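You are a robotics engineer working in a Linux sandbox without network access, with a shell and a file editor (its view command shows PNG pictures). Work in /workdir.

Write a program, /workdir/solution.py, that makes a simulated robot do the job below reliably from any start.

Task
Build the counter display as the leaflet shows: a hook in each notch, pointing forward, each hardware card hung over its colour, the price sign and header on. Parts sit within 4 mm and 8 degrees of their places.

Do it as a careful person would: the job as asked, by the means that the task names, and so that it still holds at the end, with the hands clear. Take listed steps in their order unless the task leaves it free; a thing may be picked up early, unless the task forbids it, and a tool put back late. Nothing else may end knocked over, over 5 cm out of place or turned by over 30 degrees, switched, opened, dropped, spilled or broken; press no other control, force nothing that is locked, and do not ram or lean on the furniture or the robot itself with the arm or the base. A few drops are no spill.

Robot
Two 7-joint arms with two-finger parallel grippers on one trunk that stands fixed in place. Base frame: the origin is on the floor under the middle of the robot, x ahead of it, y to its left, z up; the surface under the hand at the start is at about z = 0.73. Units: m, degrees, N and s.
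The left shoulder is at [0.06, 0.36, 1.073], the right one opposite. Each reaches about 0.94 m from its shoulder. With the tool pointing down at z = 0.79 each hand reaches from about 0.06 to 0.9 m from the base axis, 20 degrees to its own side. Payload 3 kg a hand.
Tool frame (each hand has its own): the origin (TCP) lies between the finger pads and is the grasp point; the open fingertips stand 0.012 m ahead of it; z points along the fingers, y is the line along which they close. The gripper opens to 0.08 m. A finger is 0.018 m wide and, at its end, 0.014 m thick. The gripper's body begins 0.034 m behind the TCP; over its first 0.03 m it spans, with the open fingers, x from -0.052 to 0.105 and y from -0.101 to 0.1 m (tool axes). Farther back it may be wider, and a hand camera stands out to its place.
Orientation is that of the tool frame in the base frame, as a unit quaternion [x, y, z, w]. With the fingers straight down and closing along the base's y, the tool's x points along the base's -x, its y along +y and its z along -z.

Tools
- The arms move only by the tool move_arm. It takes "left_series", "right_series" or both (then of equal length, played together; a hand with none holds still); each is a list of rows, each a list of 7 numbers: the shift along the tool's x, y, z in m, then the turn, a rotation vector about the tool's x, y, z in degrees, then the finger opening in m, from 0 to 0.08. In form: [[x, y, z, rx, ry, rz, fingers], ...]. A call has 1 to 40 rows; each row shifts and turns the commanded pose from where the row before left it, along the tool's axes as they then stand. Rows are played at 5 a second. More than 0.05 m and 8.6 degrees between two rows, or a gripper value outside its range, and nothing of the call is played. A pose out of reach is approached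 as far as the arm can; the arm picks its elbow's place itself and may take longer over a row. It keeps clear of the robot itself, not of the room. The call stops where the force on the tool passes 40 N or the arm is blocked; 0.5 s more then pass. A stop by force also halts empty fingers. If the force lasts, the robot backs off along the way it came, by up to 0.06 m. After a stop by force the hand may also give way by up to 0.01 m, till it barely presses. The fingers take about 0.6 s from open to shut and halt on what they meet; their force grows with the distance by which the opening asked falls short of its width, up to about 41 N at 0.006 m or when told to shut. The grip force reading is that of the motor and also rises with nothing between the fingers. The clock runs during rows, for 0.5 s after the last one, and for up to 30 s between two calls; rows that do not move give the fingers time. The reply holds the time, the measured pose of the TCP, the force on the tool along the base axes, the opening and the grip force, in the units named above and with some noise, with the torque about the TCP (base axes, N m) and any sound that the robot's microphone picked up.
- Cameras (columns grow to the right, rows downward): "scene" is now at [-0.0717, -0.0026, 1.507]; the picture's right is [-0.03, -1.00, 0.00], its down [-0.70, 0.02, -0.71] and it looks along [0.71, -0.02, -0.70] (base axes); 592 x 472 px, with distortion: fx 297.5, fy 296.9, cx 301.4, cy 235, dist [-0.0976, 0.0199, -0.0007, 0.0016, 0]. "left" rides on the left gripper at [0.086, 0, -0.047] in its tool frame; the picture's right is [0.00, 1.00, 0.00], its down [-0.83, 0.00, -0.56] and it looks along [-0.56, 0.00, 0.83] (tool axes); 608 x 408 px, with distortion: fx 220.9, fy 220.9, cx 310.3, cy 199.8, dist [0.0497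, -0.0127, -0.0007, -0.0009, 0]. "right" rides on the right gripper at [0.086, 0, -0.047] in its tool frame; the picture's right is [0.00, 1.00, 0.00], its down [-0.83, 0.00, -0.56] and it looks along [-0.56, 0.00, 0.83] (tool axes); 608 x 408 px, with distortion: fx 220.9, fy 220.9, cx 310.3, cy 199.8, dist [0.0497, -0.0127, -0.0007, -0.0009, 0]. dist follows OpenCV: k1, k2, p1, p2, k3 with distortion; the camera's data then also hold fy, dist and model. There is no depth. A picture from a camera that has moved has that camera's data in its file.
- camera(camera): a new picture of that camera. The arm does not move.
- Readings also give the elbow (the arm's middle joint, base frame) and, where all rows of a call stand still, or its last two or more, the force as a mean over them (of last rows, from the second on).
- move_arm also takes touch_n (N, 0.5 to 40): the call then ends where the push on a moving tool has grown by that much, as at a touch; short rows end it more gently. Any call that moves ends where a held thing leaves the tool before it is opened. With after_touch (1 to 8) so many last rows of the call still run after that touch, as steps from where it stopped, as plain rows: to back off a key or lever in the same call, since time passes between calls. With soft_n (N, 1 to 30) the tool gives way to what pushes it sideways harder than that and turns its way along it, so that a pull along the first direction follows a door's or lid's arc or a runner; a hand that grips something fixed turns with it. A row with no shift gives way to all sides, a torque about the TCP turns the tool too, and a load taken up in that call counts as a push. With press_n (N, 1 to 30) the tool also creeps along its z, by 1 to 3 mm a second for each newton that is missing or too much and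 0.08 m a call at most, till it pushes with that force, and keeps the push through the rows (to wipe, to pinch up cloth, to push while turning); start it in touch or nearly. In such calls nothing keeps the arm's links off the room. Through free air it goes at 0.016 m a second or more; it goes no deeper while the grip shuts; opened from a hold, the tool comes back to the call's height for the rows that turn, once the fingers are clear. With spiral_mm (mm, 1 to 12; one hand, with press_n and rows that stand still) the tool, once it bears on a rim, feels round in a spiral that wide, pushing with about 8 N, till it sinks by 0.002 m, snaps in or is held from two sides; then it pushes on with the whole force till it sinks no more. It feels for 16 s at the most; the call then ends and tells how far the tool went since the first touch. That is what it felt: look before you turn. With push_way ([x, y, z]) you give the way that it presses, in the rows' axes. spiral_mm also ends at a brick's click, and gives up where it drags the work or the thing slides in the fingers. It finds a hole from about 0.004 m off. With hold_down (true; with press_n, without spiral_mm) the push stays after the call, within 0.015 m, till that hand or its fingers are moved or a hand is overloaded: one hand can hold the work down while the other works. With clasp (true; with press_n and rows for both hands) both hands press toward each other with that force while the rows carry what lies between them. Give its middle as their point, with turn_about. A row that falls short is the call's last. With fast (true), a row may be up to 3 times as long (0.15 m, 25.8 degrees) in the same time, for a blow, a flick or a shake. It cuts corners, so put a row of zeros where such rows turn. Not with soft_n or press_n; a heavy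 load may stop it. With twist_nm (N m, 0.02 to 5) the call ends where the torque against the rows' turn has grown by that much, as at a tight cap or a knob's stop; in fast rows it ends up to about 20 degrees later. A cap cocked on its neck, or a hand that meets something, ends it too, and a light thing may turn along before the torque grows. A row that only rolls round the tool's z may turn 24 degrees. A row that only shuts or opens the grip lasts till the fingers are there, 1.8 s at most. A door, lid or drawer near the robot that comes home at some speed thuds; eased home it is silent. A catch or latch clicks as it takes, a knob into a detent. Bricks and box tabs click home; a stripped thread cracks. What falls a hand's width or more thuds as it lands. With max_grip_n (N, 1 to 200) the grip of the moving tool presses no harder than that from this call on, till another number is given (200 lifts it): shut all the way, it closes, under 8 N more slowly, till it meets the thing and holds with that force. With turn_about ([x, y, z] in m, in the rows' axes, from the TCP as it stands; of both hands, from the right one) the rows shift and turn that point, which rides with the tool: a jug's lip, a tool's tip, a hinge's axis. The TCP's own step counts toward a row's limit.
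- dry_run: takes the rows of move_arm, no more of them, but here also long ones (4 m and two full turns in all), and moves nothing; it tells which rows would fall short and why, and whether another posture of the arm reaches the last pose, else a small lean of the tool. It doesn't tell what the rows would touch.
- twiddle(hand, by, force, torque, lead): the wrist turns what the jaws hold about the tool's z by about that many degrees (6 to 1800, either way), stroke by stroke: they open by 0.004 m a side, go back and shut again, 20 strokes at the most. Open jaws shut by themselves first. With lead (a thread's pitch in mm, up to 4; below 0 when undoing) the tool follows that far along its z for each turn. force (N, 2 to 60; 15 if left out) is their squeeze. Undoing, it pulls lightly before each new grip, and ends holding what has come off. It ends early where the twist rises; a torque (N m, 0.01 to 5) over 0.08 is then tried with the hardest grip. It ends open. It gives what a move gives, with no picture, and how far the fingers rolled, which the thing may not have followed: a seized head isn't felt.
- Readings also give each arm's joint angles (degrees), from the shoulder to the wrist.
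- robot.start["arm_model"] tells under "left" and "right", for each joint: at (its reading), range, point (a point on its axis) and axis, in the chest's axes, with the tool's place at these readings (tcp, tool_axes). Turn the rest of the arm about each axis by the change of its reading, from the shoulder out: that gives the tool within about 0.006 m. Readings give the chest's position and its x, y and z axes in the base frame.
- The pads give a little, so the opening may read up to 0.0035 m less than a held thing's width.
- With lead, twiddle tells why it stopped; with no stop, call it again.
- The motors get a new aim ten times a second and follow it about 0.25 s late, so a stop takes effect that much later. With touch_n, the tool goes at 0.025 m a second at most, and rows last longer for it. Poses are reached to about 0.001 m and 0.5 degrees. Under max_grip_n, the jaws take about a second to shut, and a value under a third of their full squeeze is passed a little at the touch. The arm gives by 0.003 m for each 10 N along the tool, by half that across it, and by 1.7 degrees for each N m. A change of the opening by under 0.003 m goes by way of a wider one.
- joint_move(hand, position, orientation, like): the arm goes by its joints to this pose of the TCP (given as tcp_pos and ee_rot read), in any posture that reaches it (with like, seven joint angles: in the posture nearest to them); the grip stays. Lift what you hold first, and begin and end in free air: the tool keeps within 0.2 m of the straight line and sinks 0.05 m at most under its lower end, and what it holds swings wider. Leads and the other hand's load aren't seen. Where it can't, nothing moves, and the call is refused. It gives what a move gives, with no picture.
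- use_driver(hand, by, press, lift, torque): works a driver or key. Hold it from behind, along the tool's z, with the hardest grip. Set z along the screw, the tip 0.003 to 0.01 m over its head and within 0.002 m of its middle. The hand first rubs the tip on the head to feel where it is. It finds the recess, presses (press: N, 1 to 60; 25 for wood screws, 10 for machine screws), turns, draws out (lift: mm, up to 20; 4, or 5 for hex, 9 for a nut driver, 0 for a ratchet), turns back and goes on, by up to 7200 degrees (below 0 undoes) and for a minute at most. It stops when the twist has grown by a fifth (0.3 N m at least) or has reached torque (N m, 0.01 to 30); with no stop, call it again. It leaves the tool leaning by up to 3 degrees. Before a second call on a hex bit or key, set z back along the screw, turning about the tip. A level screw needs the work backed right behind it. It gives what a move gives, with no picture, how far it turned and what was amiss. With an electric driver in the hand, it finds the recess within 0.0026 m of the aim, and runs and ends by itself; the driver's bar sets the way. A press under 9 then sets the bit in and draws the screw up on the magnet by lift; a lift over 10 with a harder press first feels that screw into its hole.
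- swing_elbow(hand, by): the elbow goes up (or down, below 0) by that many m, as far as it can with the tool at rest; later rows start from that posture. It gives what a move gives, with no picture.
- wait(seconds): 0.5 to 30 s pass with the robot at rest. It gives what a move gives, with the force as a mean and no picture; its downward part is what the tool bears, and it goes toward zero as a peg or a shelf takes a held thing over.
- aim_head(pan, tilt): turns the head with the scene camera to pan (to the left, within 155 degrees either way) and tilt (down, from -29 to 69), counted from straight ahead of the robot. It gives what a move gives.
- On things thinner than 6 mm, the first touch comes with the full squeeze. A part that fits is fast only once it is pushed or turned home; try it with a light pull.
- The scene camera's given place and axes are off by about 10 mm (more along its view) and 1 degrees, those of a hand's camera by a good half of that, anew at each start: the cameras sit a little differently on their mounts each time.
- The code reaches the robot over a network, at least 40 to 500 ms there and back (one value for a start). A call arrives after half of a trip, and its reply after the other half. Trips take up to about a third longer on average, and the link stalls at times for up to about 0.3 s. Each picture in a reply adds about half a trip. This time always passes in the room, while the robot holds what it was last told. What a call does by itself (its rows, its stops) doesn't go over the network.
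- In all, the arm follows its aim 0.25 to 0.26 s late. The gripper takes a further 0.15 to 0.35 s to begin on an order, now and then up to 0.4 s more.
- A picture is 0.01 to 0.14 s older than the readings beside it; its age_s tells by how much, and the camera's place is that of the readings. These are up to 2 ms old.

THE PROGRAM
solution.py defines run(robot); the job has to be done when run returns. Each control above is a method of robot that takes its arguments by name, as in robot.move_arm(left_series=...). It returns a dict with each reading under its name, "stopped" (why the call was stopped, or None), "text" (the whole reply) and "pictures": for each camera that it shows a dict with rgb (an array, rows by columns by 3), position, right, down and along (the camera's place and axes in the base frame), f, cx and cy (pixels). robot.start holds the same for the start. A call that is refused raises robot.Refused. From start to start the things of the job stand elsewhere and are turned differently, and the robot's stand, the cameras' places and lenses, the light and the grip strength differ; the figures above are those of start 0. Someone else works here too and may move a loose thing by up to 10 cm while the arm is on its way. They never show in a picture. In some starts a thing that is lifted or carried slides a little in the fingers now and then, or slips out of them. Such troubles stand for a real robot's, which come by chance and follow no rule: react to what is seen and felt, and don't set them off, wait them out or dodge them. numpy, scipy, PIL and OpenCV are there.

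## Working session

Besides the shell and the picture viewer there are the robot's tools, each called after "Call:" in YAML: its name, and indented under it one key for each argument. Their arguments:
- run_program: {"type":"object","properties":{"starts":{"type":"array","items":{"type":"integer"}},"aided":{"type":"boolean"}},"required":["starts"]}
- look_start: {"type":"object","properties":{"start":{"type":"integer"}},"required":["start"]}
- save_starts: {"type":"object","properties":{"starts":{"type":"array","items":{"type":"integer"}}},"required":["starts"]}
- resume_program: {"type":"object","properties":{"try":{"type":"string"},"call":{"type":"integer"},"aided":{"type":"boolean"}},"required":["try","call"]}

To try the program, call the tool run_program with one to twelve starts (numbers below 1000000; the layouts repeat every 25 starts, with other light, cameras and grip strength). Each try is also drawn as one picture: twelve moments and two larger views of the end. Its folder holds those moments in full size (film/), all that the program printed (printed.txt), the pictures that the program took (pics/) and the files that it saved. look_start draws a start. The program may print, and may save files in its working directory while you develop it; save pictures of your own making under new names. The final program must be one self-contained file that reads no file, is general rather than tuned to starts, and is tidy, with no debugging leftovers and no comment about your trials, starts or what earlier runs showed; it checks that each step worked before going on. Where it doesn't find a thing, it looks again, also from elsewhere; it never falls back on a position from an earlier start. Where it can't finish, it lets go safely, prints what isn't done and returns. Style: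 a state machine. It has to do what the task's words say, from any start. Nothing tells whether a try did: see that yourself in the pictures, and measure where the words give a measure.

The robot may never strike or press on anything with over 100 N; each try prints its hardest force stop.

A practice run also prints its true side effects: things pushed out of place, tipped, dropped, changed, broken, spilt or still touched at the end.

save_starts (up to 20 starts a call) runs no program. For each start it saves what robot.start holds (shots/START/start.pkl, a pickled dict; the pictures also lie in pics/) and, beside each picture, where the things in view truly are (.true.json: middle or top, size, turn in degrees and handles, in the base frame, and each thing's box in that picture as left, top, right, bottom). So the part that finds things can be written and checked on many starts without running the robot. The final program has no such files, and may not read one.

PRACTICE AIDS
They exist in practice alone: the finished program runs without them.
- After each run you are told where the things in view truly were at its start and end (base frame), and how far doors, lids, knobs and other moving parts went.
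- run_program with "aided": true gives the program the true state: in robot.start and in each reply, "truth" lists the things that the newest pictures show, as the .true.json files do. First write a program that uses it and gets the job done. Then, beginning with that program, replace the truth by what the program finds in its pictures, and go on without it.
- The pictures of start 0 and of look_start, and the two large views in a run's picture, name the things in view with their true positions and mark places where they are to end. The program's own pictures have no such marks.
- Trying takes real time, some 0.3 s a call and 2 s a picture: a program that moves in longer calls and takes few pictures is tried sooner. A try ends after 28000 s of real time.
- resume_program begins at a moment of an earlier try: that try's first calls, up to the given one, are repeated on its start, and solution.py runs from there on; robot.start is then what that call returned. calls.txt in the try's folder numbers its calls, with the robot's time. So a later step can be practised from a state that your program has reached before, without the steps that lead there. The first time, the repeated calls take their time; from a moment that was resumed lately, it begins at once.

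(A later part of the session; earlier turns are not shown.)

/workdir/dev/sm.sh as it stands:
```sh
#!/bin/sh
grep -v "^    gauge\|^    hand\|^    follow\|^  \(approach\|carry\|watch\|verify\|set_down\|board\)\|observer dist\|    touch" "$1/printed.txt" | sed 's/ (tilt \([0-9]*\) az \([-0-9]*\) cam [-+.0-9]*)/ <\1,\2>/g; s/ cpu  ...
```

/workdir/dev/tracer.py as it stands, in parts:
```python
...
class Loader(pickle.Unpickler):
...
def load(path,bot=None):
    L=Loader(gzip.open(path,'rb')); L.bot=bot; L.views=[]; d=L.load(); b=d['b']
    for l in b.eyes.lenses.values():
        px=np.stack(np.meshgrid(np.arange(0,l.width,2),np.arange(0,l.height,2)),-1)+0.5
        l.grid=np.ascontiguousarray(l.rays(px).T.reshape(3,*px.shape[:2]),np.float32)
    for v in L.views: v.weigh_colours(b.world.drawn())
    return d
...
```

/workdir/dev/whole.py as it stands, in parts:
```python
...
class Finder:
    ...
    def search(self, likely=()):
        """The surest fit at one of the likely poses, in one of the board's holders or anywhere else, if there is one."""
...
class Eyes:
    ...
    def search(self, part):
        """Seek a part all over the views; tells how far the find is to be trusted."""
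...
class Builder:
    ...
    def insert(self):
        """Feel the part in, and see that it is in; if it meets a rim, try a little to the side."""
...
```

```bash
cd /workdir && cat src/d_kit.py; cat dev/ends2.py; cat dev/tracer.py
```

```text
# ---------------------------------------------------------------- the hand and the kit (sizes in mm)

FINGER_SPARE, PAD_GIVE, GRAZE = 0.004, 0.0037, 3e-4
STANDOFF = 0.06
PAD = np.array([(x, 0, z) for x in np.linspace(-8, 8, 13) for z in np.linspace(-5, 11, 13)]) / 1000
HAND_BODY = boxes_of(box(19, 101, (-50, -35)), box(24, 103, (-105, -46)), box((-53, -20), 20, (-80, -36)),
                     box((76, 114), 17, (-84, -42)), box((20, 95), 10, (-108, -70)), box(44, 100, (-150, -104)),
                     paint=Paint.ROBOT)


def finger_boxes(opening):
    steps = (((0, 14.6), (-6, 12.5)), ((5, 20), (-14, -1)), ((9, 26), (-26, -11)), ((10, 27), (-42, -20)))
    return boxes_of(*[box(9 + (z[1] < -5), side * (500 * opening + np.array(y)), z) for side in (-1, 1) for y, z in steps],
                    paint=Paint.ROBOT)


def hand_boxes(opening, sweep=0.0, margin=0.0):
    """Fingers, palm and wrist in the tool frame, drawn back by `sweep`; `margin` pads all but the fingers."""
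    hand = finger_boxes(opening) + HAND_BODY.grown(margin)
    return Boxes(moved(hand.poses, -Z * sweep / 2), hand.halves + Z * sweep / 2, hand.paints)


class Grips:
    """Ways to hold a part, one row for each.

    poses, widths: the tool in the part's frame and the width held, with the fingers shut
    takes, spans: the same for the open fingers, before the part has turned into line with them
    points: where the part is pinched; merits: how well
    firm: whether it is held well enough to be fitted in its place
    margins: the room that is asked for round the body of the hand
    """

    def __init__(self, **columns):
        vars(self).update(columns)

    def __len__(self):
        return len(self.widths)

    def __add__(self, other):
        return Grips(**{name: np.concatenate([column, vars(other)[name]]) for name, column in vars(self).items()})

    def only(self, which):
        return Grips(**{name: column[which] for name, column in vars(self).items()})

    def but(self, **columns):
        return Grips(**{**vars(self), **columns})

    def taking(self):
        return self.but(poses=self.takes, widths=self.spans)

    def turned(self, axes, degrees):
        """The turns about these axes through the points at which the part is pinched."""
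        about = np.radians(degrees) * np.broadcast_to(axes, self.points.shape)
        return twist(np.c_[self.points, about]) @ twist(np.c_[-self.points, 0 * about])

    def gaps(self, T, obstacles, most, sweep=STANDOFF):
        """Room that the open hand has on its way to or from each grip on a part at T."""
        room = np.zeros(len(self))
        for width, margin in set(zip(self.widths, self.margins)):
            these = (self.widths == width) & (self.margins == margin)
            hand = hand_boxes(min(width + 2 * FINGER_SPARE, 0.08), sweep, margin)
            room[these] = hand.gaps(T @ self.poses[these], obstacles, most)
        return room


class Kind:
    """A kind of part.

    holds: (point, closing axis, width, merit) of the places where the fingers may take it
    twins: the motions that leave it looking the same
    stable, shaky: those of its axes that may point up; it is set aside only with a stable one up
    rockers: the axes about which it may be set down a little tipped, as it rocks back by itself
    """

    def __init__(self, name, shape, holds, twins, stable, shaky, rockers=()):
        self.name, self.shape, self.holds = name, shape, holds
        self.twins = [np.eye(4)] + twins
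        self.rests = np.array([self.resting(up) for up in (*stable, *shaky)])
        ups = sorted({tuple(np.round(twin[:3, :3] @ up)) for up in stable for twin in self.twins})
        self.stable = [self.resting(np.array(up)) for up in ups]
        self.tipped = [(self.resting(np.array(up)), self.resting(np.array(up), turn(axis, degrees)))
                       for up in ups for axis in rockers for degrees in (-18, 18)]

    def resting(self, up, tip=np.eye(4)):
        """Its pose on a level surface, with its middle over the origin."""
        T = inv(pose(self.shape.middle) @ tip @ frame(0, up, np.eye(3)[np.abs(up).argmin()]))
        return moved(T, -Z * apply(T, self.shape.corners)[:, 2].min())

    def pinch(self, poses, width):
        """For each tool pose in the part's frame: how well the pads hold it, whether at all, and whether firmly."""
        touched = np.einsum("nij,pj->npi", poses[:, :3, :3], PAD + Y * (width / 2 - 0.001)) + poses[:, None, :3, 3]
        touched = (self.shape.solid.distance(touched.reshape(-1, 3)) < 0).reshape(len(poses), -1)
        count = touched.sum(1)
        centre = touched @ PAD / np.maximum(count, 1)[:, None]
        spread = np.sqrt(np.maximum(touched @ (PAD ** 2).sum(1) / np.maximum(count, 1) - (centre ** 2).sum(1), 0))
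        bite = np.where(touched, 0.012 - PAD[:, 2], 0).max(1)
        return (spread / 0.006 + np.minimum(bite, 0.012) / 0.012, count >= 3,
                (count >= 4) & (spread > 0.002) & (bite > 0.003))

    def grips(self):
        found = []
        for point, axis, width, merit in self.holds:
            point, width = np.array(point) / 1000, width / 1000
            facing = frame(point, np.roll(axis, 1), np.roll(axis, 2))
            poses = np.array([facing @ turn(Y, degrees) @ shift(z=depth) for degrees in range(0, 360, 15)
                              for depth in np.arange(-20.8, 2, 1.2) / 1000])
            merits, held, firm = self.pinch(poses, width)
            free = held & (hand_boxes(width + 0.001, 0, 0.004).gaps(poses, self.shape.solid, 0.001) > GRAZE)
            found += [(poses[k] @ turn(Z, roll), width, merit + merits[k], point, firm[k] and merit > -1)
                      for k in np.flatnonzero(free) for roll in (0, 180)]
        poses, widths, merits, points, firm = map(np.array, zip(*found))
        grips = Grips(poses=poses, widths=widths, takes=poses, spans=widths, merits=merits, points=points, firm=firm,
                      margins=np.full(len(poses), 0.004))
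        return grips.only(grips.gaps(np.eye(4), self.shape.solid, 0.001) > GRAZE)


def polygon(corners):
    return list(zip(corners, np.roll(corners, 1, 0)))


def card_shape(colour):
    turns = np.radians(np.arange(0, 360, 30))
    lines = []
    for x in (-1.15, 1.15):
        lines += polygon(np.c_[np.full(len(turns), x), 5.3 * np.cos(turns), HOLE_Z + 5.3 * np.sin(turns)])
        lines += [((x, -23, z), (x, 23, z)) for z in (14, 23)]
    return Shape({colour: [box(1, 23, 46)]},
                 {Paint.TEAL: [box(1.1, 23, (14, 23))],
                  Paint.ANY: [box(1.1, 4.5, (HOLE_Z - 4.5, HOLE_Z + 4.5)), box(1.1, 11, (-30, 6))]},
                 lines, clear=[box(7, 15.5, (-34.2, 10.2))])


HALF_TURN = [turn(Z, 180)]
POST_Y = (-150, 150)
NOTCH_Y = (-102, -34, 34, 102)
PATCHES = {Paint.RED: 102, Paint.YELLOW: 34, Paint.BLUE: -34, Paint.GREEN: -102}
PATCH_X, PLINTH_TOP, SOCKET_X, SLOT_X = 55, 16, 85, 23
SHOULDER, BAR_HEIGHT, HOLE_Z, CARD_X = 150, 20, 32, 48

POST = Kind("post", Shape({Paint.BROWN: [box(9, 9, (0, SHOULDER)), box(6, 6, (SHOULDER, 187)), box(4.7, 4.7, (187, 190))]}),
            [((0, 0, z), axis, 18, -abs(z - 95) / 300) for z in (25, 70, 100, 130) for axis in (X, Y)]
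            + [((0, 0, 172), axis, 12, -0.4) for axis in (X, Y)],
            [turn(Z, degrees) for degrees in (90, 180, 270)], [X], [Z])

PRICE = Kind("price sign", Shape({Paint.WHITE: [box(2, 35, (0, 42))]},
                                 {Paint.ANY: [box(2.1, 28, (29, 37))], Paint.DIGITS: [box(2.1, 17, (8, 26))]}),
             [((0, y, 32), X, 4, -abs(y) / 100) for y in (-20, 0, 20)] + [((0, 0, z), Y, 70, -0.3) for z in (18, 31)],
             HALF_TURN, [], [Z, X, Y])

CROSSBAR = Kind("crossbar", Shape({Paint.WHITE: [box(7, 138, (0, BAR_HEIGHT))]
                                   + [wall for y in POST_Y for wall in tube(0, y, (12, 12), (6.5, 6.5), (0, BAR_HEIGHT))]
                                   + [box(7, (y + s * 10, y + s * 13), (BAR_HEIGHT, 24)) for y in NOTCH_Y for s in (-1, 1)]}),
                [((0, y, 11), X, 14, -abs(y) / 250) for y in (-118, -68, -34, 0, 34, 68, 118)]
                + [((0, y, 11), X, 24, -0.8) for y in POST_Y]
                + [((0, y, 10), Z, 20, -0.2 - abs(y) / 250) for y in (-68, 0, 68)],
                HALF_TURN, [Z, X], [-Z])

HEADER = Kind("header", Shape({Paint.TEAL: [box(3, 138, (17, 66))],
                               Paint.ORANGE: [box(12, (y - 12, y + 12), (0, 30)) for y in POST_Y]}),
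              [((0, y, 54), X, 6, -abs(y) / 250) for y in (-110, -70, -35, 0, 35, 70, 110)]
              + [((0, y, 41.5), Z, 49, -0.2 - abs(y) / 250) for y in (-70, 0, 70)],
              HALF_TURN, [Z], [X])

HOOK = Kind("hook", Shape({Paint.BLACK: [box(10.5, 8, (21, 24)), box((7.6, 10.5), 8, (0, 21)), box((-10.5, -7.6), 8, (0, 21))]},
                          rods=[((-10.5, 0, 3.3), (-59, 0, 3.3), 1.6), ((-59, 0, 3.3), (-68, 0, 8.8), 1.6)],
                          spacing=0.002),
            [((0, 0, 17), Y, 16, 0), ((0, 0, 15), X, 21, 0)] + [((x, 0, 12), Z, 24, -1.5) for x in (-8, 8)]
            + [((x, 0, 3.3), axis, 3.2, -2) for x in (-26, -45) for axis in (Y, Z)],
            [], [Z, Y, -Y], [-Z, -X], [X])

CARD = Kind("card", card_shape(Paint.ANY),
            [((0, 0, z), Y, 46, 0) for z in (-34, -14, 6)] + [((0, 0, 32), Y, 46, -1)] + [((x, 0, -12), Y, 31, 0) for x in (-4, 4)]
            + [((x, y, -12), Z, 44.4, -0.1) for x in (-4, 4) for y in (-8, 8)],
            HALF_TURN, [X], [Z, -Z, Y], [Y, Z])

PLINTH = Shape({Paint.TEAL: [box((7.5, 116.5), 169.5, (0, PLINTH_TOP))],
                Paint.ORANGE: [wall for y in POST_Y for wall in tube(SOCKET_X, y, (14.3, 14.3), (11.3, 11.3), (PLINTH_TOP, 52))]
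                + tube(SLOT_X, 0, (6.6, 40), (2.8, 36.5), (PLINTH_TOP, 24.6))},
               {colour: [box((PATCH_X - 11, PATCH_X + 11), (y - 21, y + 21), (PLINTH_TOP, PLINTH_TOP + 1))]
                for colour, y in PATCHES.items()},
               [line for y in PATCHES.values() for line in polygon([(PATCH_X + 11 * a, y + 21 * b, PLINTH_TOP + 1.01)
                                                                    for a, b in ((-1, -1), (1, -1), (1, 1), (-1, 1))])],
               spacing=0.004)

BOARD = Shape({Paint.BOARD: [box(170, 440, (-10, 0))]}, {Paint.WHITE: [box((-165, -150), (320, 431), (0, 0.1))]}, spacing=0.01)
HOLDERS = boxes_of(*[wall for y in (240, 320) for wall in tube(100, y, (17.7, 17.7), (11, 11), (0, 22.4))],
                   *[box((x - 5.5, x + 5.5), (y - 29, y + 29), (0, 10.5)) for x in (-12, 84) for y in (-255, -345)],
                   *tube(-100, -300, (6, 41), (3, 37), (0, 10.3)),
                   *[box((-85, -35), (y - 5, y + 5), (0, 8)) for y in (-68, 68)], paint=Paint.BROWN)
IN_HOLDERS = {POST: [shift(0.1, 0.24), shift(0.1, 0.32)], PRICE: [shift(-0.1, -0.3)], CROSSBAR: [shift(-0.06, 0, 0.008)]}
TABLE = boxes_of(box((-210, 550), 600, (-60, -10)), paint=Paint.TABLE)
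STAND = [box((3, 45), 210, (25, 220)), box((45, 100), 210, (55, 140))]
LEAFLET = Shape({Paint.WHITE: [box((0, 3), 210, (0, 297))]}, {Paint.WHITE: STAND}, clear=STAND, spacing=0.01)
LEAFLET_LEAN = 30
TABLE_HEIGHT, TOLERANCE = 0.73, (0.004, 8)
ROBOT_STAND = boxes_of(box((-300, 190), 600, (0, 790)))
UNSEEN_TABLE = boxes_of(box((450, 1400), 900, (0, 950)), box((900, 1400), 900, (0, 1010)))
UNSEEN_PART = boxes_of(box((-210, 280), 600, (0, 80)))
UNSEEN_THINGS = boxes_of(box((-110, 190), 400, (0, 195)), box(200, 470, (0, 80)), box((230, 450), 430, (0, 270)))
import sys,glob,os
sys.path.insert(0,'/workdir/dev')
from tracer import *
class L(Loader):
    def persistent_load(s,p): return None if p[0]=='view' else Loader.persistent_load(s,p)
for d in sorted(sys.argv[1:]):
    print(d); last=None
    for f in sorted(glob.glob(d+'/state*_choose.pk')+glob.glob(d+'/state*_true_up.pk')+glob.glob(d+'/state*_finish.pk')):
        l=L(gzip.open(f,'rb')); l.views=[]; D=l.load(); t=D['truth']
        seen={}
        for x in t: seen[(x['name'],round(x['centre'][1],2))]=x
        s='; '.join('%s %.1f t%s'%(x['name'].split()[-1 if 'display' in x['name'] else 0][:4],1000*x['centre'][0],x['tilt']) for k,x in sorted(seen.items()) if any(w in x['name'] for w in('post','crossbar','header')) and abs(x['centre'][0]-.81)<.01 and x['centre'][2]>.84)
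        n=sum(1 for p in D['b'].world.places if p.part)
        if s!=last and n>=3: print('  ',os.path.basename(f)[5:-3],n,s)
        last=s
"""Dev wrapper: logs states, fits and truth; dumps cases and checkpoints."""
import os
for k in ('OMP_NUM_THREADS','OPENBLAS_NUM_THREADS'): os.environ[k]='1'
import sys,time,pickle,re,gzip,traceback,resource,shutil
import whole as W
from whole import *
cv2.setNumThreads(1)
np.set_printoptions(precision=1,suppress=True,linewidth=200)
U=np.array([1000]*3+[57.3]*3)
class Bot:
    def __init__(s,robot): s.r=robot; s.start=robot.start; s.Refused=robot.Refused; s.calls=0; s.cpu=0; s.now=robot.start['t']; s.pics=0; s.truth=None; s.t=0; s.out=open('moves.txt','w'); os.makedirs('img',exist_ok=True)
    def __getattr__(s,name):
        if name.startswith('__'): raise AttributeError(name)
        def call(**k):
            s.calls+=1; cpu=time.process_time()-getattr(s,'cpu',0); t0=getattr(s,'now',0)
            try:
                r=getattr(s.r,name)(**k); s.cpu=time.process_time(); s.now=r.get('t',t0)
                if name=='joint_move':
                    dq=np.abs(np.array(B.rig.readings[k['hand']+'_joint angles'])-k['like']).max(); ex=r['t']-t0-min(cpu,30)-0.85-0.0225*dq
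                    if ex>2.6: print('   ! slow joint_move #%d dq %.0f extra %.1f cpu %.1f w %.0f'%(s.calls,dq,ex,cpu,1000*r[k['hand']+'_grip_width']),flush=True)
            except s.Refused as e:
                print('   REFUSED',s.calls,name,str(e)[:120],file=s.out,flush=True); raise
            if name=='camera':
                s.pics+=1; s.truth=(r.get('truth') or [])+([t for t in s.truth or [] if t not in (r.get('truth') or [])] if getattr(s,'last',-9)==s.calls-1 else []); s.last=s.calls
                for c,p in r['pictures'].items():
                    p['tag']=(s.calls,c); cv2.imwrite('img/%04d_%s.png'%p['tag'],np.ascontiguousarray(p['rgb'][...,2::-1]),[cv2.IMWRITE_PNG_COMPRESSION,1])
            else:
                s.t=r['t']; h=k.get('hand') or ('left' if 'left_series' in k else 'right')
                snd=[l for l in r['text'].split('\n') if 'heard' in l.lower()]
                rows=k.get(h+'_series')
                print(s.calls,'t%.0f'%s.t,name,h,len(rows) if rows else '',np.array(r[h+'_tcp_pos'])*1000,'F',r[h+'_ft_force'],r[h+'_ft_torque'],'w %.1f'%(1000*r[h+'_grip_width']),(r['stopped'] or '')[:70],snd or '',file=s.out,flush=True)
                if snd or r['stopped'] and 'changed by as much' not in r['stopped']: print('   ! call',s.calls,name,(r['stopped'] or '')[:100],snd,flush=True)
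            return r
        return call
BOT=None
import json
OPT=json.load(open('/workdir/dev/opts.json'))
_view=View.__init__
def view_init(s,picture,*a,**k): _view(s,picture,*a,**k); s.tag=picture.get('tag')
View.__init__=view_init
def view_state(s): return dict(png=cv2.imencode('.png',s.rgb,[cv2.IMWRITE_PNG_COMPRESSION,1])[1] if KEEP else None,given=s.given,lens=s.lens,blockers=s.blockers,play=s.play,tag=s.tag,dir=getattr(s,'dir',os.getcwd()),balance=getattr(s,'balance',None))
KEEP=False
class Saver(pickle.Pickler):
    def persistent_id(s,o):
        if isinstance(o,Bot): return ('bot',)
        if isinstance(o,Kind) and o.name!='leaflet': return ('kind',o.name)
        if isinstance(o,Shape):
            for n,sh in SHAPES.items():
                if sh is o: return ('shape',n)
            return ('card',int(o.opaque.paints[0]))
        if isinstance(o,View): return ('view',view_state(o))
        if isinstance(o,np.ndarray) and o.dtype==np.float32 and o.ndim==3 and o.size>1e5: return ('grid',)
        if isinstance(o,dict) and 'pictures' in o: return ('dict',{k:v for k,v in o.items() if k!='pictures'})
KINDS={k.name:k for k in (POST,PRICE,CROSSBAR,HEADER,HOOK,CARD)}
SHAPES={**{n:k.shape for n,k in KINDS.items()},'plinth':PLINTH,'leaflet':LEAFLET}
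import functools
cards=functools.cache(lambda c:card_shape(Paint(c)))
def picture_of(st):
    return cv2.imread('%s/img/%04d_%s.png'%(st['dir'],*st['tag']))[...,::-1]
class Loader(pickle.Unpickler):
    bot=None
    def persistent_load(s,p):
        if p[0]=='bot': return s.bot
        if p[0]=='kind': return KINDS[p[1]]
        if p[0]=='shape': return SHAPES[p[1]]
        if p[0]=='card': return cards(p[1])
        if p[0]=='grid': return None
        if p[0]=='dict': return p[1]
        st=p[1]; v=View.__new__(View); v.rgb=np.ascontiguousarray(picture_of(st)); v.given,v.lens,v.blockers,v.tag,v.dir=st['given'],st['lens'],st['blockers'],st['tag'],st['dir']
        v.tone=cv2.GaussianBlur((np.float32(v.rgb)/255)**1.6,(0,0),0.5); v.costs=None; v.play=st.get('play',1.0); v.blockers.paints[v.blockers.paints==0]=Paint.ROBOT; s.views.append(v); return v
def load(path,bot=None):
    L=Loader(gzip.open(path,'rb')); L.bot=bot; L.views=[]; d=L.load(); b=d['b']
    for l in b.eyes.lenses.values():
        px=np.stack(np.meshgrid(np.arange(0,l.width,2),np.arange(0,l.height,2)),-1)+0.5
        l.grid=np.ascontiguousarray(l.rays(px).T.reshape(3,*px.shape[:2]),np.float32)
    for v in L.views: v.weigh_colours(b.world.drawn())
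    return d
def save(name,**d):
    with gzip.open(name,'wb',1) as f: Saver(f).dump(dict(b=B,truth=BOT.truth,**d))
def truth_of(part,truth):
    c=[t for t in truth or [] if all(w in t['name'] for w in part.name.split())]
    if not c or part.pose is None: return ''
    t=min(c,key=lambda t:np.linalg.norm(np.array(t['centre'])-part.middle))
    return 'err %s (yaw %s tilt %s)'%((part.middle-t['centre'])*1000,t['yaw'],t['tilt'])
def where(w,part): return 'lost' if part.pose is None else str((apply(inv(w.board),part.middle)*1000).round().astype(int))
def lean(T):
    z=T[:3,2]; return 'tilt %.0f az %.0f cam %+.1f'%(np.degrees(np.arccos(-z[2])),np.degrees(np.arctan2(z[1],z[0])),T[2,0])
def wrap(cls,name,after,before=None):
    f=getattr(cls,name)
    def g(s,*a,**k):
        pre=before and before(s,*a,**k); r=f(s,*a,**k); after(s,r,pre,*a,**k); return r
    g.__name__=name; setattr(cls,name,g)
def stats(F,g,held=False): return 'none' if not g else 'trust %.1f g/a %.1f a %.0f e %.2f/%.0f d %.1f'%(F.trust(g),g.gain/max(g.area,1),g.area,g.edge_support/max(g.edge_length,1),g.edge_length,1000*g.doubt(F.shape.corners))
def install():
    def pre_follow(F,*poses):
        if len(F.sights)<=6: save('case%04d_follow_%s.pk'%(BOT.calls,F.part.name.replace(' ','_')),part=F.part,views=[s.view for s in F.sights],poses=poses)
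    def post_follow(F,g,pre,*poses):
        if not g: print('    follow',F.part.name,'not in sight'); return
        T=F.part.pose; F.part.pose=g.pose; m=F.part.miss(T)
        if len(F.sights)<=3 or F.trust(g)<1 or m[0]>0.0015: print('    follow #%d'%BOT.calls,F.part.name,'%dv'%len(F.sights),stats(F,g),'moved %.1f %.1f'%(m[0]*1000,m[1]),truth_of(F.part,BOT.truth),flush=True)
        F.part.pose=T
    wrap(Finder,'follow',post_follow,pre_follow)
    def pre_hand(F,tool,grip): save('case%04d_hand_%s.pk'%(BOT.calls,F.part.name.replace(' ','_')),part=F.part,views=[s.view for s in F.sights],tool=tool,grip=grip)
    def post_hand(F,g,pre,tool,grip):
        T=F.part.pose; F.part.pose=g.pose
        print('    hand #%d'%BOT.calls,'%dv'%len(F.sights),stats(F,g,True),'slid',untwist(inv(tool)@g.pose@inv(T)@tool)*U,truth_of(F.part,BOT.truth),flush=True); F.part.pose=T
    wrap(Finder,'in_hand',post_hand,pre_hand)
    def post_search(F,g,pre,seeds=()):
        T=F.part.pose; F.part.pose=g and g.pose
        if not g or F.trust(g)<1.2 or B.surveys>1 or B.leg: print('    search',F.part.name,len(F.sights),'views',stats(F,g),where(F.world,F.part),truth_of(F.part,BOT.truth),flush=True)
        F.part.pose=T
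    wrap(Finder,'search',post_search)
    def post_gauge(E,r,pre,place,guesses):
        for part in guesses:
            S=E.world.seat(place); M=pose(part.shape.middle)
            print('    gauge %dv seat'%len(E.views),untwist(inv(E.world.board@place.home)@S)*U,'part-seat',untwist(inv(S@M)@part.like(S)@M)*U,'d %.1f'%(1000*guesses[part].doubt(part.shape.corners)),truth_of(part,BOT.truth),flush=True)
    wrap(Eyes,'gauge',post_gauge)
    def post_watch(E,r,pre,arm,site,room):
        if arm.other.parked_now(): print('    NO OBSERVER',flush=True); return
        v=(arm.other.pose@E.mounts[arm.other])[:3,3]-arm.load.middle
        print('    observer dist %.0f elev %.0f az %.0f along-y %.2f'%(1000*np.linalg.norm(v),90-angle(v,Z),np.degrees(np.arctan2(v[1],v[0])),abs(unit(v)@arm.pose[:3,1])),flush=True)
    wrap(Eyes,'watch',post_watch)
    def errand(S,r,pre,place): B._due=place.name; r or print('NO ERRAND for',place.name,flush=True)
    wrap(Strategy,'errand',errand)
    def state(name):
        f=getattr(Builder,name)
        def g(b):
            save('state%04d_%s.pk'%(BOT.calls,name),state=name)
            if b.troubles>=OPT['troubles'] or os.path.exists('/workdir/dev/STOP') or time.time()-T0>OPT['seconds']: print('ABORT'); return State.DONE
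            if name not in('choose','lift','release','route','grip','align','insert'): print('  %s #%d t=%.0f'%(name,BOT.calls,BOT.t),flush=True)
            r=f(b); w=b.world
            if name=='survey': print('  board',w.board[:3,3]*1000,'; '.join(p.name+where(w,p) for p in w.parts),flush=True)
            if name in('choose','route') and r in(State.APPROACH,State.CARRY):
                l=b.leg; d=l.destination; key=(d.place,tuple(d.pose[:2,3].round(3)))
                if name=='choose' or key!=b._key:
                    print('%s %s %s%s w%.0f%s %s (%s) -> %s (%s) real %.0f cpu %.0f'%('LEG' if name=='choose' else '  RE-ROUTE',b._due+':',l.part.name,where(w,l.part),l.grip.widths[0]*1000,'' if l.grip.firm[0] else '~' if np.allclose(l.grip.takes,l.grip.poses) else '~~',l.arm.side,lean(l.part.pose@l.grip.takes[0]),d.place.name if d.place else (apply(inv(w.board)@d.pose,l.part.shape.middle)*1000).round(),lean(d.pose@l.grip.poses[0]),time.time()-T0,time.process_time()),flush=True)
                b._key=key
            return r
        g.__name__=name; setattr(Builder,name,g)
    for s in State:
        if s is not State.DONE: state(s.name.lower())
    _feel=Arm.feel
    def feel(a,*targets,**k):
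        r=_feel(a,*targets,**k)
        if r: print('    touch #%d short'%BOT.calls,(a.pose[:3,3]-targets[-1][:3,3])*1000,'F',a.force,np.array(a.reading('ft_torque'))*100,flush=True)
        return r
    Arm.feel=feel
def run(robot):
    global BOT,B,T0
    T0=time.time(); BOT=Bot(robot); install(); shutil.copy(W.__file__,'whole_used.py'); state=State.SURVEY
    if os.path.exists('/workdir/dev/resume.txt') and robot.start['t']>0:
        d=load(open('/workdir/dev/resume.txt').read().strip(),BOT); B=d['b']; state=State[d['state'].upper()]
    else: B=Builder(BOT)
    try: B.run(state)
    finally:
        print('end t=%.0f real %.0f cpu %.0f mem %.0f calls %d pics %d troubles %d'%(BOT.t,time.time()-T0,time.process_time(),resource.getrusage(0).ru_maxrss/1024,BOT.calls,BOT.pics,B.troubles))
```

```bash
cd /workdir && cat > dev/hist.py <<'EOF'
"""python dev/hist.py RUN word : truth of things with this word through a run, when it changes"""
import sys,glob,os
sys.path.insert(0,'/workdir/dev')
from tracer import *
class L(Loader):
    def persistent_load(s,p): return None if p[0]=='view' else Loader.persistent_load(s,p)
d,word=sys.argv[1:3]; lo=int(sys.argv[3]) if len(sys.argv)>3 else 0; last=None; lastf=None
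for f in sorted(glob.glob(d+'/state*.pk')+glob.glob(d+'/case*.pk'),key=lambda f:int(re.search(r'(state|case)(\d+)',f).group(2))):
    if int(re.search(r'(state|case)(\d+)',f).group(2))<lo: continue
    l=L(gzip.open(f,'rb')); l.views=[]; D=l.load(); t=D['truth'] or []
    s=sorted({'%s y%s t%s'%(np.round(np.array(x['centre'])*1000).astype(int),x['yaw'],x['tilt']) for x in t if word in x['name']})
    if s and s!=last: print(os.path.basename(f),'(prev seen',lastf,')',s,flush=True); last=s
    if s: lastf=os.path.basename(f)
EOF
python dev/hist.py runs/023_start119 header; python dev/hist.py runs/023_start120 header
```

```text
state0057_choose.pk (prev seen None ) ['[ 600 -130  773] y-90.0 t0']
case0746_hand_green_card.pk (prev seen state0740_align.pk ) ['[ 546 -133  749] y-90.0 t118']
state0066_choose.pk (prev seen None ) ['[ 569 -160  773] y89.0 t0']
state0698_watch.pk (prev seen state0695_carry.pk ) ['[ 285 -160   53] y106.0 t177']
state0701_align.pk (prev seen case0698_hand_green_card.pk ) ['[ 249 -180   11] y69.0 t104']
```

```bash
cd /workdir && sh dev/sm.sh runs/023_start120 | tail -50; sh dev/sm.sh runs/023_start107 | tail -70
```

```text
  survey #0 t=0
    search header 14 views trust 0.8 g/a 1.6 a 25345 e 0.48/3176 d 0.5 [-156 -130   33] err [-1.1  0.4  2.3] (yaw 89.0 tilt 0)
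    search post 14 views trust 1.1 g/a 3.4 a 14670 e 0.54/2809 d 0.5 [100 240  96] err [-0.  -0.3  2.7] (yaw -90.0 tilt 0)
    search hook 14 views trust 0.9 g/a 2.5 a 3244 e 0.52/1289 d 0.5 [-133  291   12] err [-0.9  0.8  2.2] (yaw 66.0 tilt 0)
    search hook 20 views trust 1.1 g/a 3.6 a 4753 e 0.54/1411 d 0.4 [-133  290   12] err [-0.4  0.4  1.5] (yaw 66.0 tilt 0)
LEG right post: post[100 240  96] w12 left <60,-0> -> right post <60,-0> real 260
LEG left post: hook[150 253  12] w16~~ left <15,-47> -> [-135.  150.   12.] <10,-60> real 368
LEG left post: post[100 320  96] w18 left <45,0> -> left post <45,-0> real 417
LEG price sign: price sign[-100 -299   21] w4 right <15,90> -> price sign <15,91> real 500
LEG crossbar: crossbar[-60   0  21] w24 left <30,-91> -> crossbar <30,-90> real 580
  true_up #280 t=480
LEG hook over green: hook[-137  149   11] w21 right <22,28> -> hook over green <15,88> real 755
LEG hook over green: hook[-139  150   12] w21 right <15,30> -> hook over green <15,88> real 765
LEG hook over blue: hook[-189   88    2] w21 right <15,-167> -> hook over blue <15,87> real 861
LEG hook over yellow: hook[-123  366   12] w21 left <30,-68> -> hook over yellow <30,-89> real 929
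LEG hook over red: hook[-133  290   12] w21 left <15,66> -> hook over red <15,-88> real 1000
LEG red card: red card[ -96 -371    8] w46 right <15,22> -> red card <76,1> real 1073
LEG yellow card: yellow card[ 176 -372    7] w46 right <35,52> -> [-105.  150.    7.] <45,-0> real 1159
LEG yellow card: yellow card[-104  149    8] w46 right <15,-1> -> yellow card <77,0> real 1242
the yellow card sits badly and is taken again
LEG yellow card: yellow card[ 47  33 135] w46 right <76,0> -> yellow card <82,0> real 1354
LEG blue card: blue card[  45 -222    7] w31~ right <15,64> -> [-105.  150.    7.] <15,-0> real 1456
LEG blue card: blue card[-106  151    8] w46 right <15,-0> -> blue card <75,-2> real 1527
LEG green card: green card[ -45 -201    8] w31 right <0,-144> -> green card <89,1> real 1628
  inspect #718 t=1165
LEG header: header[-156 -130   33] w6 right <45,89> -> header <45,90> real 1810
    search header 3 views none lost 
  search #736 t=1198
    search header 3 views none lost 
  search #743 t=1211
  survey #743 t=1211
    search header 14 views none lost 
  search #777 t=1269
  survey #777 t=1269
    search header 14 views none lost 
  search #808 t=1321
  survey #808 t=1321
    search header 14 views none lost 
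NO ERRAND for header
  survey #840 t=1375
    search header 14 views none lost 
NO ERRAND for header
  survey #872 t=1429
    search header 14 views none lost 
  finish #904 t=1486
Not done: header
end t=1486 real 2174 cpu 178 mem 379 calls 904 pics 313 troubles 0
  survey #0 t=0
LEG right post: post[100 240  96] w12 left <60,0> -> right post <60,0> real 190
LEG left post: post[100 321  96] w18 left <45,-1> -> left post <45,-0> real 283
LEG price sign: price sign[-100 -300   21] w4 right <15,90> -> price sign <15,89> real 351
LEG crossbar: crossbar[-61   0  21] w14 right <15,-94> -> crossbar <15,90> real 438
  true_up #217 t=347
LEG hook over green: hook[-108  293   12] w21 right <30,7> -> hook over green <30,90> real 558
  RE-ROUTE hook over green: hook[  56 -101  226] w21 right <21,92> -> [-150.  100.   14.] <58,0> real 714
  RE-ROUTE hook over green: hook[-149  100   56] w21 right <54,0> -> [-135.  100.   12.] <26,151> real 739
LEG hook over green: hook[-135  101   12] w21 right <15,152> -> hook over green <15,90> real 766
LEG hook over blue: hook[-63 255  12] w21 right <30,7> -> hook over blue <30,90> real 829
LEG hook over yellow: hook[-12 401  12] w21 left <30,46> -> hook over yellow <30,-90> real 904
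LEG hook over red: hook[215 326   2] w21 left <30,39> -> hook over red <30,-89> real 990
   ! call 434 joint_move  ['heard: thud']
carry: the hook has slipped out of the left hand
  recover #434 t=670
   ! call 435 move_arm stopped in row 1 (left hand): the held thing left the tool; the commanded pose is now the measured o []
  search #435 t=670
    search hook 3 views none lost 
  search #443 t=681
  survey #443 t=681
    search hook 14 views none lost 
  search #476 t=734
  survey #476 t=734
    search hook 14 views none lost 
  search #507 t=787
  survey #507 t=787
    search hook 14 views none lost 
NO ERRAND for hook over red
  survey #539 t=841
    search hook 14 views none lost 
NO ERRAND for hook over red
  survey #571 t=896
    search hook 14 views none lost 
  inspect #603 t=953
    search hook 4 views none lost 
  finish #612 t=976
Not done: hook over red, red card, yellow card, blue card, green card, header
end t=984 real 1444 cpu 136 mem 378 calls 614 pics 224 troubles 1
```

```bash
cd /workdir && awk '$1>=725 && $1<=760' runs/023_start119/moves.txt | cut -c1-220; echo; awk '$1>=685 && $1<=720' runs/023_start120/moves.txt | cut -c1-220; echo;  awk '$1>=420 && $1<=437' runs/023_start107/moves.txt | cut -c1-220; cat src/b_kin.py
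```

```text
727 t1243 move_arm right 6 [ 728.9 -231.8  879.3] F [0.6, -1.3, -0.1] [0.02, -0.01, -0.01] w 44.6  
728 t1244 move_arm right 1 [ 730.2 -232.1  881. ] F [0.2, -0.8, -0.1] [0.02, -0.02, -0.01] w 44.6  
729 t1245 move_arm right 1 [ 730.2 -232.   881. ] F [0.2, 0.4, 0.3] [-0.02, 0.03, -0.02] w 44.6  
730 t1246 move_arm right 1 [ 730.  -232.4  880.7] F [0.6, 0.2, -1.2] [0.01, 0.02, -0.01] w 44.6  
733 t1248 move_arm right 1 [ 729.8 -233.5  879.3] F [-0.4, -0.4, -0.7] [0.01, 0.01, -0.02] w 44.6  
734 t1249 move_arm right 1 [ 730.7 -232.4  879.2] F [0.0, -0.7, -0.7] [0.03, 0.05, -0.01] w 44.6  
735 t1250 move_arm right 1 [ 730.8 -233.5  879.9] F [-0.4, -0.5, 1.2] [-0.01, 0.02, 0.01] w 44.6  
736 t1257 move_arm right 30 [ 769.8 -232.9  877.4] F [0.0, -0.6, -1.2] [-0.02, 0.02, -0.01] w 44.6  
739 t1260 move_arm right 2 [ 773.2 -231.3  880.7] F [-0.8, 0.9, -0.6] [-0.04, 0.02, -0.03] w 44.6  
740 t1262 move_arm right 12 [ 755.6 -232.   883.8] F [0.0, -0.4, -0.3] [0.01, -0.02, -0.01] w 44.6 stopped in row 8 (right hand): the arm was blocked (hand on something  
741 t1264 move_arm right 7 [ 730.6 -234.4  876.7] F [-0.8, 0.2, -0.4] [-0.01, 0.0, 0.0] w 44.6  
742 t1265 move_arm right 1 [ 730.6 -234.6  878.8] F [-0.3, 0.2, 0.3] [0.02, 0.02, -0.01] w 44.6  
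743 t1266 move_arm right 1 [ 730.6 -233.5  878.6] F [0.5, -1.0, -1.0] [-0.02, -0.03, 0.0] w 44.6  
744 t1267 move_arm right 1 [ 731.2 -234.3  878.4] F [0.2, -0.4, -0.6] [-0.01, 0.01, 0.02] w 44.6  
747 t1270 move_arm right 1 [ 729.5 -232.1  879.6] F [0.4, -0.4, -0.8] [0.03, 0.0, 0.03] w 44.6  
748 t1270 move_arm right 1 [ 730.4 -233.4  879.7] F [0.1, 0.0, -0.8] [-0.03, -0.02, 0.02] w 44.6  
749 t1272 move_arm right 1 [ 729.3 -232.   880.7] F [-0.6, -0.7, -1.1] [-0.02, 0.0, -0.02] w 44.6  
750 t1278 move_arm right 31 [ 768.9 -232.8  877.8] F [-0.2, 1.1, 0.0] [0.0, -0.02, 0.01] w 44.6  
753 t1281 move_arm right 1 [ 770.6 -231.7  877.1] F [0.5, 0.1, -0.1] [0.0, -0.05, -0.01] w 44.6  
754 t1282 move_arm right 1 [ 770.6 -231.9  877.1] F [-0.3, 0.1, -0.3] [0.03, -0.01, -0.03] w 53.8  
755 t1286 move_arm right 13 [ 710.1 -234.3  868.3] F [0.0, 0.8, 0.1] [0.01, 0.02, 0.02] w 53.8  
758 t1290 joint_move right  [ 537.3 -520.   963. ] F [-0.4, 0.5, 1.0] [-0.02, -0.01, -0.02] w 53.8  
759 t1292 joint_move right  [ 420.  -480.5 1052.6] F [-0.1, 0.2, -0.3] [0.02, 0.01, -0.02] w 53.8  
760 t1294 joint_move left  [ 690.6 -134.6 1050.3] F [-0.5, 0.1, -0.2] [0.02, -0.01, 0.02] w 39.5  

685 t1114 joint_move left  [725.3 -20.  970.9] F [0.8, 0.7, 0.5] [0.01, 0.01, -0.01] w 28.9  
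688 t1117 joint_move left  [ 725.   -20.4 1090.8] F [-0.4, 0.4, -0.1] [0.01, -0.01, -0.02] w 28.9  
689 t1120 joint_move left  [ 710.6  -62.  1005.5] F [0.8, -0.4, 0.2] [-0.02, -0.02, -0.02] w 28.9  
690 t1124 joint_move left  [ 723.5 -122.7 1065.4] F [-0.6, -0.2, -0.2] [-0.01, 0.0, 0.0] w 28.9  
691 t1125 joint_move left  [ 759.9  -63.  1005.6] F [0.1, -0.2, -0.2] [0.0, 0.0, -0.02] w 28.9  
694 t1129 move_arm right 6 [ 717.3 -132.4  864.5] F [0.0, -0.7, -0.4] [0.0, 0.02, 0.0] w 30.1 stopped in row 6 (right hand): the force on the tool changed by as muc 
695 t1130 move_arm right 5 [ 699.8 -132.3  861. ] F [-1.0, -0.7, 8.5] [0.01, 1.32, 0.03] w 30.1  
696 t1136 joint_move left  [ 419.3  480.8 1053.3] F [0.3, 0.2, 0.1] [0.02, 0.02, -0.02] w 28.9  
697 t1137 joint_move right  [ 694.9 -131.6  871.3] F [-0.7, 0.7, -0.1] [0.02, 0.01, 0.0] w 30.1  
699 t1140 joint_move left  [724.1 -38.2 985.4] F [0.0, 0.3, 0.1] [0.0, 0.01, 0.03] w 28.9  
702 t1144 move_arm right 7 [ 719.  -132.5  863.3] F [-0.7, 0.0, -0.6] [0.04, 0.0, -0.01] w 30.1  
703 t1145 move_arm right 1 [ 717.9 -132.   863.8] F [0.0, -1.1, 0.4] [-0.02, 0.0, 0.0] w 30.1  
704 t1146 move_arm right 1 [ 718.6 -131.3  862.4] F [-0.1, -0.9, -1.3] [0.0, 0.02, 0.0] w 30.1  
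705 t1147 move_arm right 1 [ 717.7 -132.3  863.8] F [-0.1, -0.3, 0.0] [0.01, -0.01, 0.0] w 30.1  
708 t1149 move_arm right 1 [ 717.2 -129.9  864.7] F [-0.2, -0.2, 0.5] [-0.01, 0.02, 0.02] w 30.1  
709 t1150 move_arm right 1 [ 717.1 -129.4  862.1] F [0.7, -0.8, 0.0] [-0.01, 0.02, 0.02] w 30.1  
710 t1151 move_arm right 1 [ 717.1 -129.5  864.4] F [-0.2, 0.1, -0.4] [0.01, -0.04, -0.01] w 30.1  
711 t1158 move_arm right 32 [ 757.5 -130.9  860.8] F [0.3, -1.1, 0.2] [0.01, 0.01, -0.02] w 30.1  
714 t1160 move_arm right 2 [ 757.4 -131.1  859.4] F [0.5, 0.0, -0.3] [0.02, 0.02, 0.0] w 30.1  
715 t1162 move_arm right 1 [ 757.4 -131.1  859.4] F [0.8, 0.2, 0.1] [-0.01, 0.01, 0.0] w 39.3  
716 t1165 move_arm right 13 [ 698.4 -129.7  853.9] F [1.1, -1.2, 0.5] [-0.04, -0.03, 0.05] w 39.3  
719 t1169 joint_move right  [ 564.3 -468.5  976.1] F [0.1, 0.1, 0.5] [-0.02, -0.01, -0.01] w 39.3  
720 t1171 joint_move right  [ 419.8 -479.8 1053.4] F [-0.6, 0.1, -0.1] [0.0, 0.01, -0.03] w 39.3  

420 t650 joint_move left  [884.5 223.3 934.9] F [-0.3, 0.0, -0.5] [0.03, 0.01, -0.02] w 28.8  
421 t651 joint_move left  [891.3 292.8 815.5] F [0.1, 0.3, 0.3] [0.03, -0.03, 0.0] w 28.8  
423 t654 move_arm left 9 [902.1 302.7 785.6] F [-1.1, 0.9, 0.0] [-0.02, 0.02, 0.01] w 28.8  
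425 t656 move_arm left 6 [912.7 309.7 765.8] F [-0.1, 0.0, -0.5] [0.04, 0.04, -0.02] w 28.8  
426 t658 move_arm left 3 [914.2 310.3 762.9] F [-0.1, -0.4, -0.9] [0.02, 0.02, -0.01] w 28.8  
427 t659 move_arm left 1 [914.2 310.1 762.9] F [-0.4, 0.3, -0.7] [0.04, -0.01, -0.02] w 28.8  
428 t659 move_arm left 1 [914.1 311.2 762.4] F [-0.8, 0.3, -0.4] [0.0, 0.01, 0.0] w 28.8  
429 t660 move_arm left 1 [913.7 311.7 762.6] F [-0.2, -0.4, 0.5] [0.01, 0.02, -0.03] w 28.8  
430 t662 move_arm left 1 [913.7 311.4 762.6] F [0.3, -0.7, -0.4] [0.04, 0.04, -0.01] w 19.9  
431 t665 move_arm left 13 [913.9 310.6 811. ] F [0.1, -1.3, 0.7] [-0.02, 0.06, 0.02] w 19.9  
433 t668 joint_move left  [ 889.6  242.2 1011.4] F [-0.1, 0.1, -0.6] [-0.03, 0.02, -0.01] w 19.9  
434 t670 joint_move left  [ 871.4  211.7 1006.8] F [0.9, 0.4, 0.3] [-0.05, 0.05, -0.02] w 0.0  ['heard: thud']
435 t670 move_arm left 11 [ 870.8  210.5 1006.5] F [0.3, 0.4, -0.2] [0.01, 0.01, -0.04] w 0.0 stopped in row 1 (left hand): the held thing left the tool; the comman 
436 t672 joint_move left  [870.1 239.6 944.4] F [-0.7, 0.7, 0.3] [-0.02, 0.01, -0.01] w 0.0  

# ---------------------------------------------------------------- arm kinematics

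class Chain:
    """Kinematics of one arm; every method takes a stack of postures (radians)."""

    def __init__(self, model, chest):
        axes, points = [], []
        T = chest
        for axis, point, at in zip(model["axis"], model["point"], model["at"]):
            axes.append(T[:3, :3] @ unit(axis))
            points.append(apply(T, point))
            T = T @ pose(point) @ turn(axis, -at) @ pose(-np.array(point))
        self.axes, self.points = np.array(axes), np.array(points)
        self.home = T @ pose(model["tcp"], Rotation.from_matrix(np.array(model["tool_axes"]).T).as_matrix())
        self.low, self.high = np.radians(model["range"]).T
        self.shoulder = self.points[1]
        self.skew = np.array([np.cross(np.eye(3), a) for a in self.axes])
        self.skew2 = self.skew @ self.skew
        self.inward = np.sign(self.axes[0, 2])
        elbow, wrist = self.points[[3, 5]]
        balls = [(4, elbow + share * (wrist - elbow) + side * self.axes[5], 0.062)
                 for share in (0, 0.25, 0.5, 0.75, 1) for side in ((-0.06, 0, 0.06) if share > 0.4 else (0,))]
        back = apply(self.home, (0, 0, -0.207))
        balls += [(5, back + out * self.home[:3, 2], 0.052) for out in (-0.03, 0.01, 0.05)]
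        self.ball_links, self.ball_points, self.ball_radii = map(np.array, zip(*balls))

    def links(self, Q):
        """Displacement of each link from the zero posture."""
        R = np.eye(3) + np.sin(Q)[..., None, None] * self.skew + (1 - np.cos(Q))[..., None, None] * self.skew2
        T = np.zeros(Q.shape + (4, 4))
        T[..., :3, :3] = R
        T[..., :3, 3] = self.points - np.einsum("nkij,kj->nki", R, self.points)
        T[..., 3, 3] = 1
        for k in range(1, 7):
            T[:, k] = T[:, k - 1] @ T[:, k]
        return T

    def tool(self, Q):
        return self.links(Q)[:, 6] @ self.home

    def balls(self, Q):
        """Centres of the balls that cover the forearm and the wrist."""
        L = self.links(Q)[:, self.ball_links]
        return np.einsum("nkij,kj->nki", L[..., :3, :3], self.ball_points) + L[..., :3, 3]

    def strain(self, Q):
        """Grows as joints near their stops, the arm straightens or the elbow sinks."""
        near = np.degrees(np.minimum(Q - self.low, self.high - Q))
        near[:, 3] -= 20
        elbow = self.balls(Q)[:, 0, 2] - self.shoulder[2]
        return (np.maximum(1 - near / 30, 0) ** 2).sum(1) + np.maximum(0.08 - elbow, 0) * 3 + 0.1 * np.abs(Q[:, 2])

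    def ease(self, targets):
        """A quick guess at how well the arm reaches tool poses: 0 at best, minus infinity if too far."""
        along_tool = targets[..., :3, 2]
        arm = targets[..., :3, 3] - 0.207 * along_tool - self.shoulder
        ahead = (arm * along_tool).sum(-1)
        length = np.linalg.norm(arm, axis=-1)
        stretch = np.hypot(ahead, np.sqrt(np.maximum(length ** 2 - ahead ** 2, 0)) - 0.088)
        ease = (-np.maximum(stretch - 0.66, 0) * 10 - np.maximum(-ahead / length - 0.1, 0) * 2
                - np.maximum(along_tool[..., 2] + 0.3, 0))
        return np.where((stretch < 0.717) & (ahead > -0.75 * length), ease, -np.inf)

    def seeds(self, targets):
        """Several elbow-up postures to start from for each target: (targets, seeds, joints)."""
        way = targets[:, :3, 3] - 0.2 * targets[:, :3, 2] - self.shoulder
        Q = np.tile(np.radians([[0, 35, 0, 90, roll, 45, -45] for roll in (0, -65, 65, -135, 135)]), (len(targets), 1, 1))
        Q[..., 0] = self.inward * np.arctan2(way[:, 1], way[:, 0])[:, None]
        spins = np.radians(np.arange(-195, 110, 30))
        trials = np.repeat(Q[:, :, None], len(spins), 2)
        trials[..., 6] = spins
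        R = self.tool(trials.reshape(-1, 7))[:, :3, :3].reshape(*trials.shape[:3], 3, 3)
        Q[..., 6] = spins[np.einsum("nskij,nij->nsk", R, targets[:, :3, :3]).argmax(2)]
        return Q

    def solve(self, targets, seeds, rounds=40):
        """Postures near the seeds that reach the targets, and which of them do."""
        Q = np.array(seeds, float)
        targets = np.broadcast_to(targets, (len(Q), 4, 4))
        low, high = self.low + np.radians(5), self.high - np.radians(5)
        low[3], high[5] = np.radians((35, 125))
        lever = 0.25
        live = np.arange(len(Q))
        reached = np.zeros(len(Q), bool)
        for _ in range(rounds):
            q = Q[live] = np.clip(Q[live], low, high)
            L = self.links(q)
            T = L[:, 6] @ self.home
            spin = rotation_vectors(targets[live, :3, :3] @ T[:, :3, :3].transpose(0, 2, 1))
            error = np.hstack([targets[live, :3, 3] - T[:, :3, 3], lever * spin])
            size = np.linalg.norm(error, axis=1)
            reached[live] = size < 2e-4
            going = size >= 2e-4
            if not going.any():
                break
            live, q, L, T, error, size = (a[going] for a in (live, q, L, T, error, size))
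            axes = np.einsum("nkij,kj->nki", L[..., :3, :3], self.axes)
            points = np.einsum("nkij,kj->nki", L[..., :3, :3], self.points) + L[..., :3, 3]
            J = np.concatenate([cross(axes, T[:, None, :3, 3] - points), lever * axes], 2)
            damping = (1e-5 + 0.05 * size ** 2)[:, None, None] * np.eye(6)
            free = np.ones_like(q)
            for _ in range(2):
                W = J * free[..., None]
                step = (W @ np.linalg.solve(W.transpose(0, 2, 1) @ W + damping, error[..., None]))[..., 0]
                free = free * ~(((q <= low) & (step < 0)) | ((q >= high) & (step > 0)))
            Q[live] = q + step * np.minimum(1, 0.5 / np.maximum(np.abs(step).max(1, keepdims=True), 1e-9))
        return Q, reached
```

```bash
cd /workdir && ls runs/023_start119/img | sed -n '/^07[2-5]/p' | tr '\n' ' '; ls runs/023_start120/img | sed -n '/^0\(6[89]\|70\)/p' | tr '\n' ' '; ls runs/023_start107/img | sed -n '/^04[2-4]/p' | tr '\n' ' '; ls runs/023_start107/film | head -20
```

```text
0722_right.png 0725_right.png 0726_left.png 0731_right.png 0732_left.png 0737_right.png 0738_left.png 0745_right.png 0746_left.png 0751_right.png 0752_left.png 0756_right.png 0757_left.png 0680_right.png 0684_right.png 0686_right.png 0687_left.png 0692_right.png 0693_left.png 0698_right.png 0700_right.png 0701_left.png 0706_right.png 0707_left.png 0422_left.png 0424_left.png 0432_left.png 0437_left.png 0440_left.png 0443_left.png 0446_left.png 0448_left.png 00_0s.png
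01_37s.png
02_83s.png
03_128s.png
04_178s.png
05_256s.png
06_320s.png
07_443s.png
08_608s.png
09_797s.png
10_886s.png
11_984s.png
```

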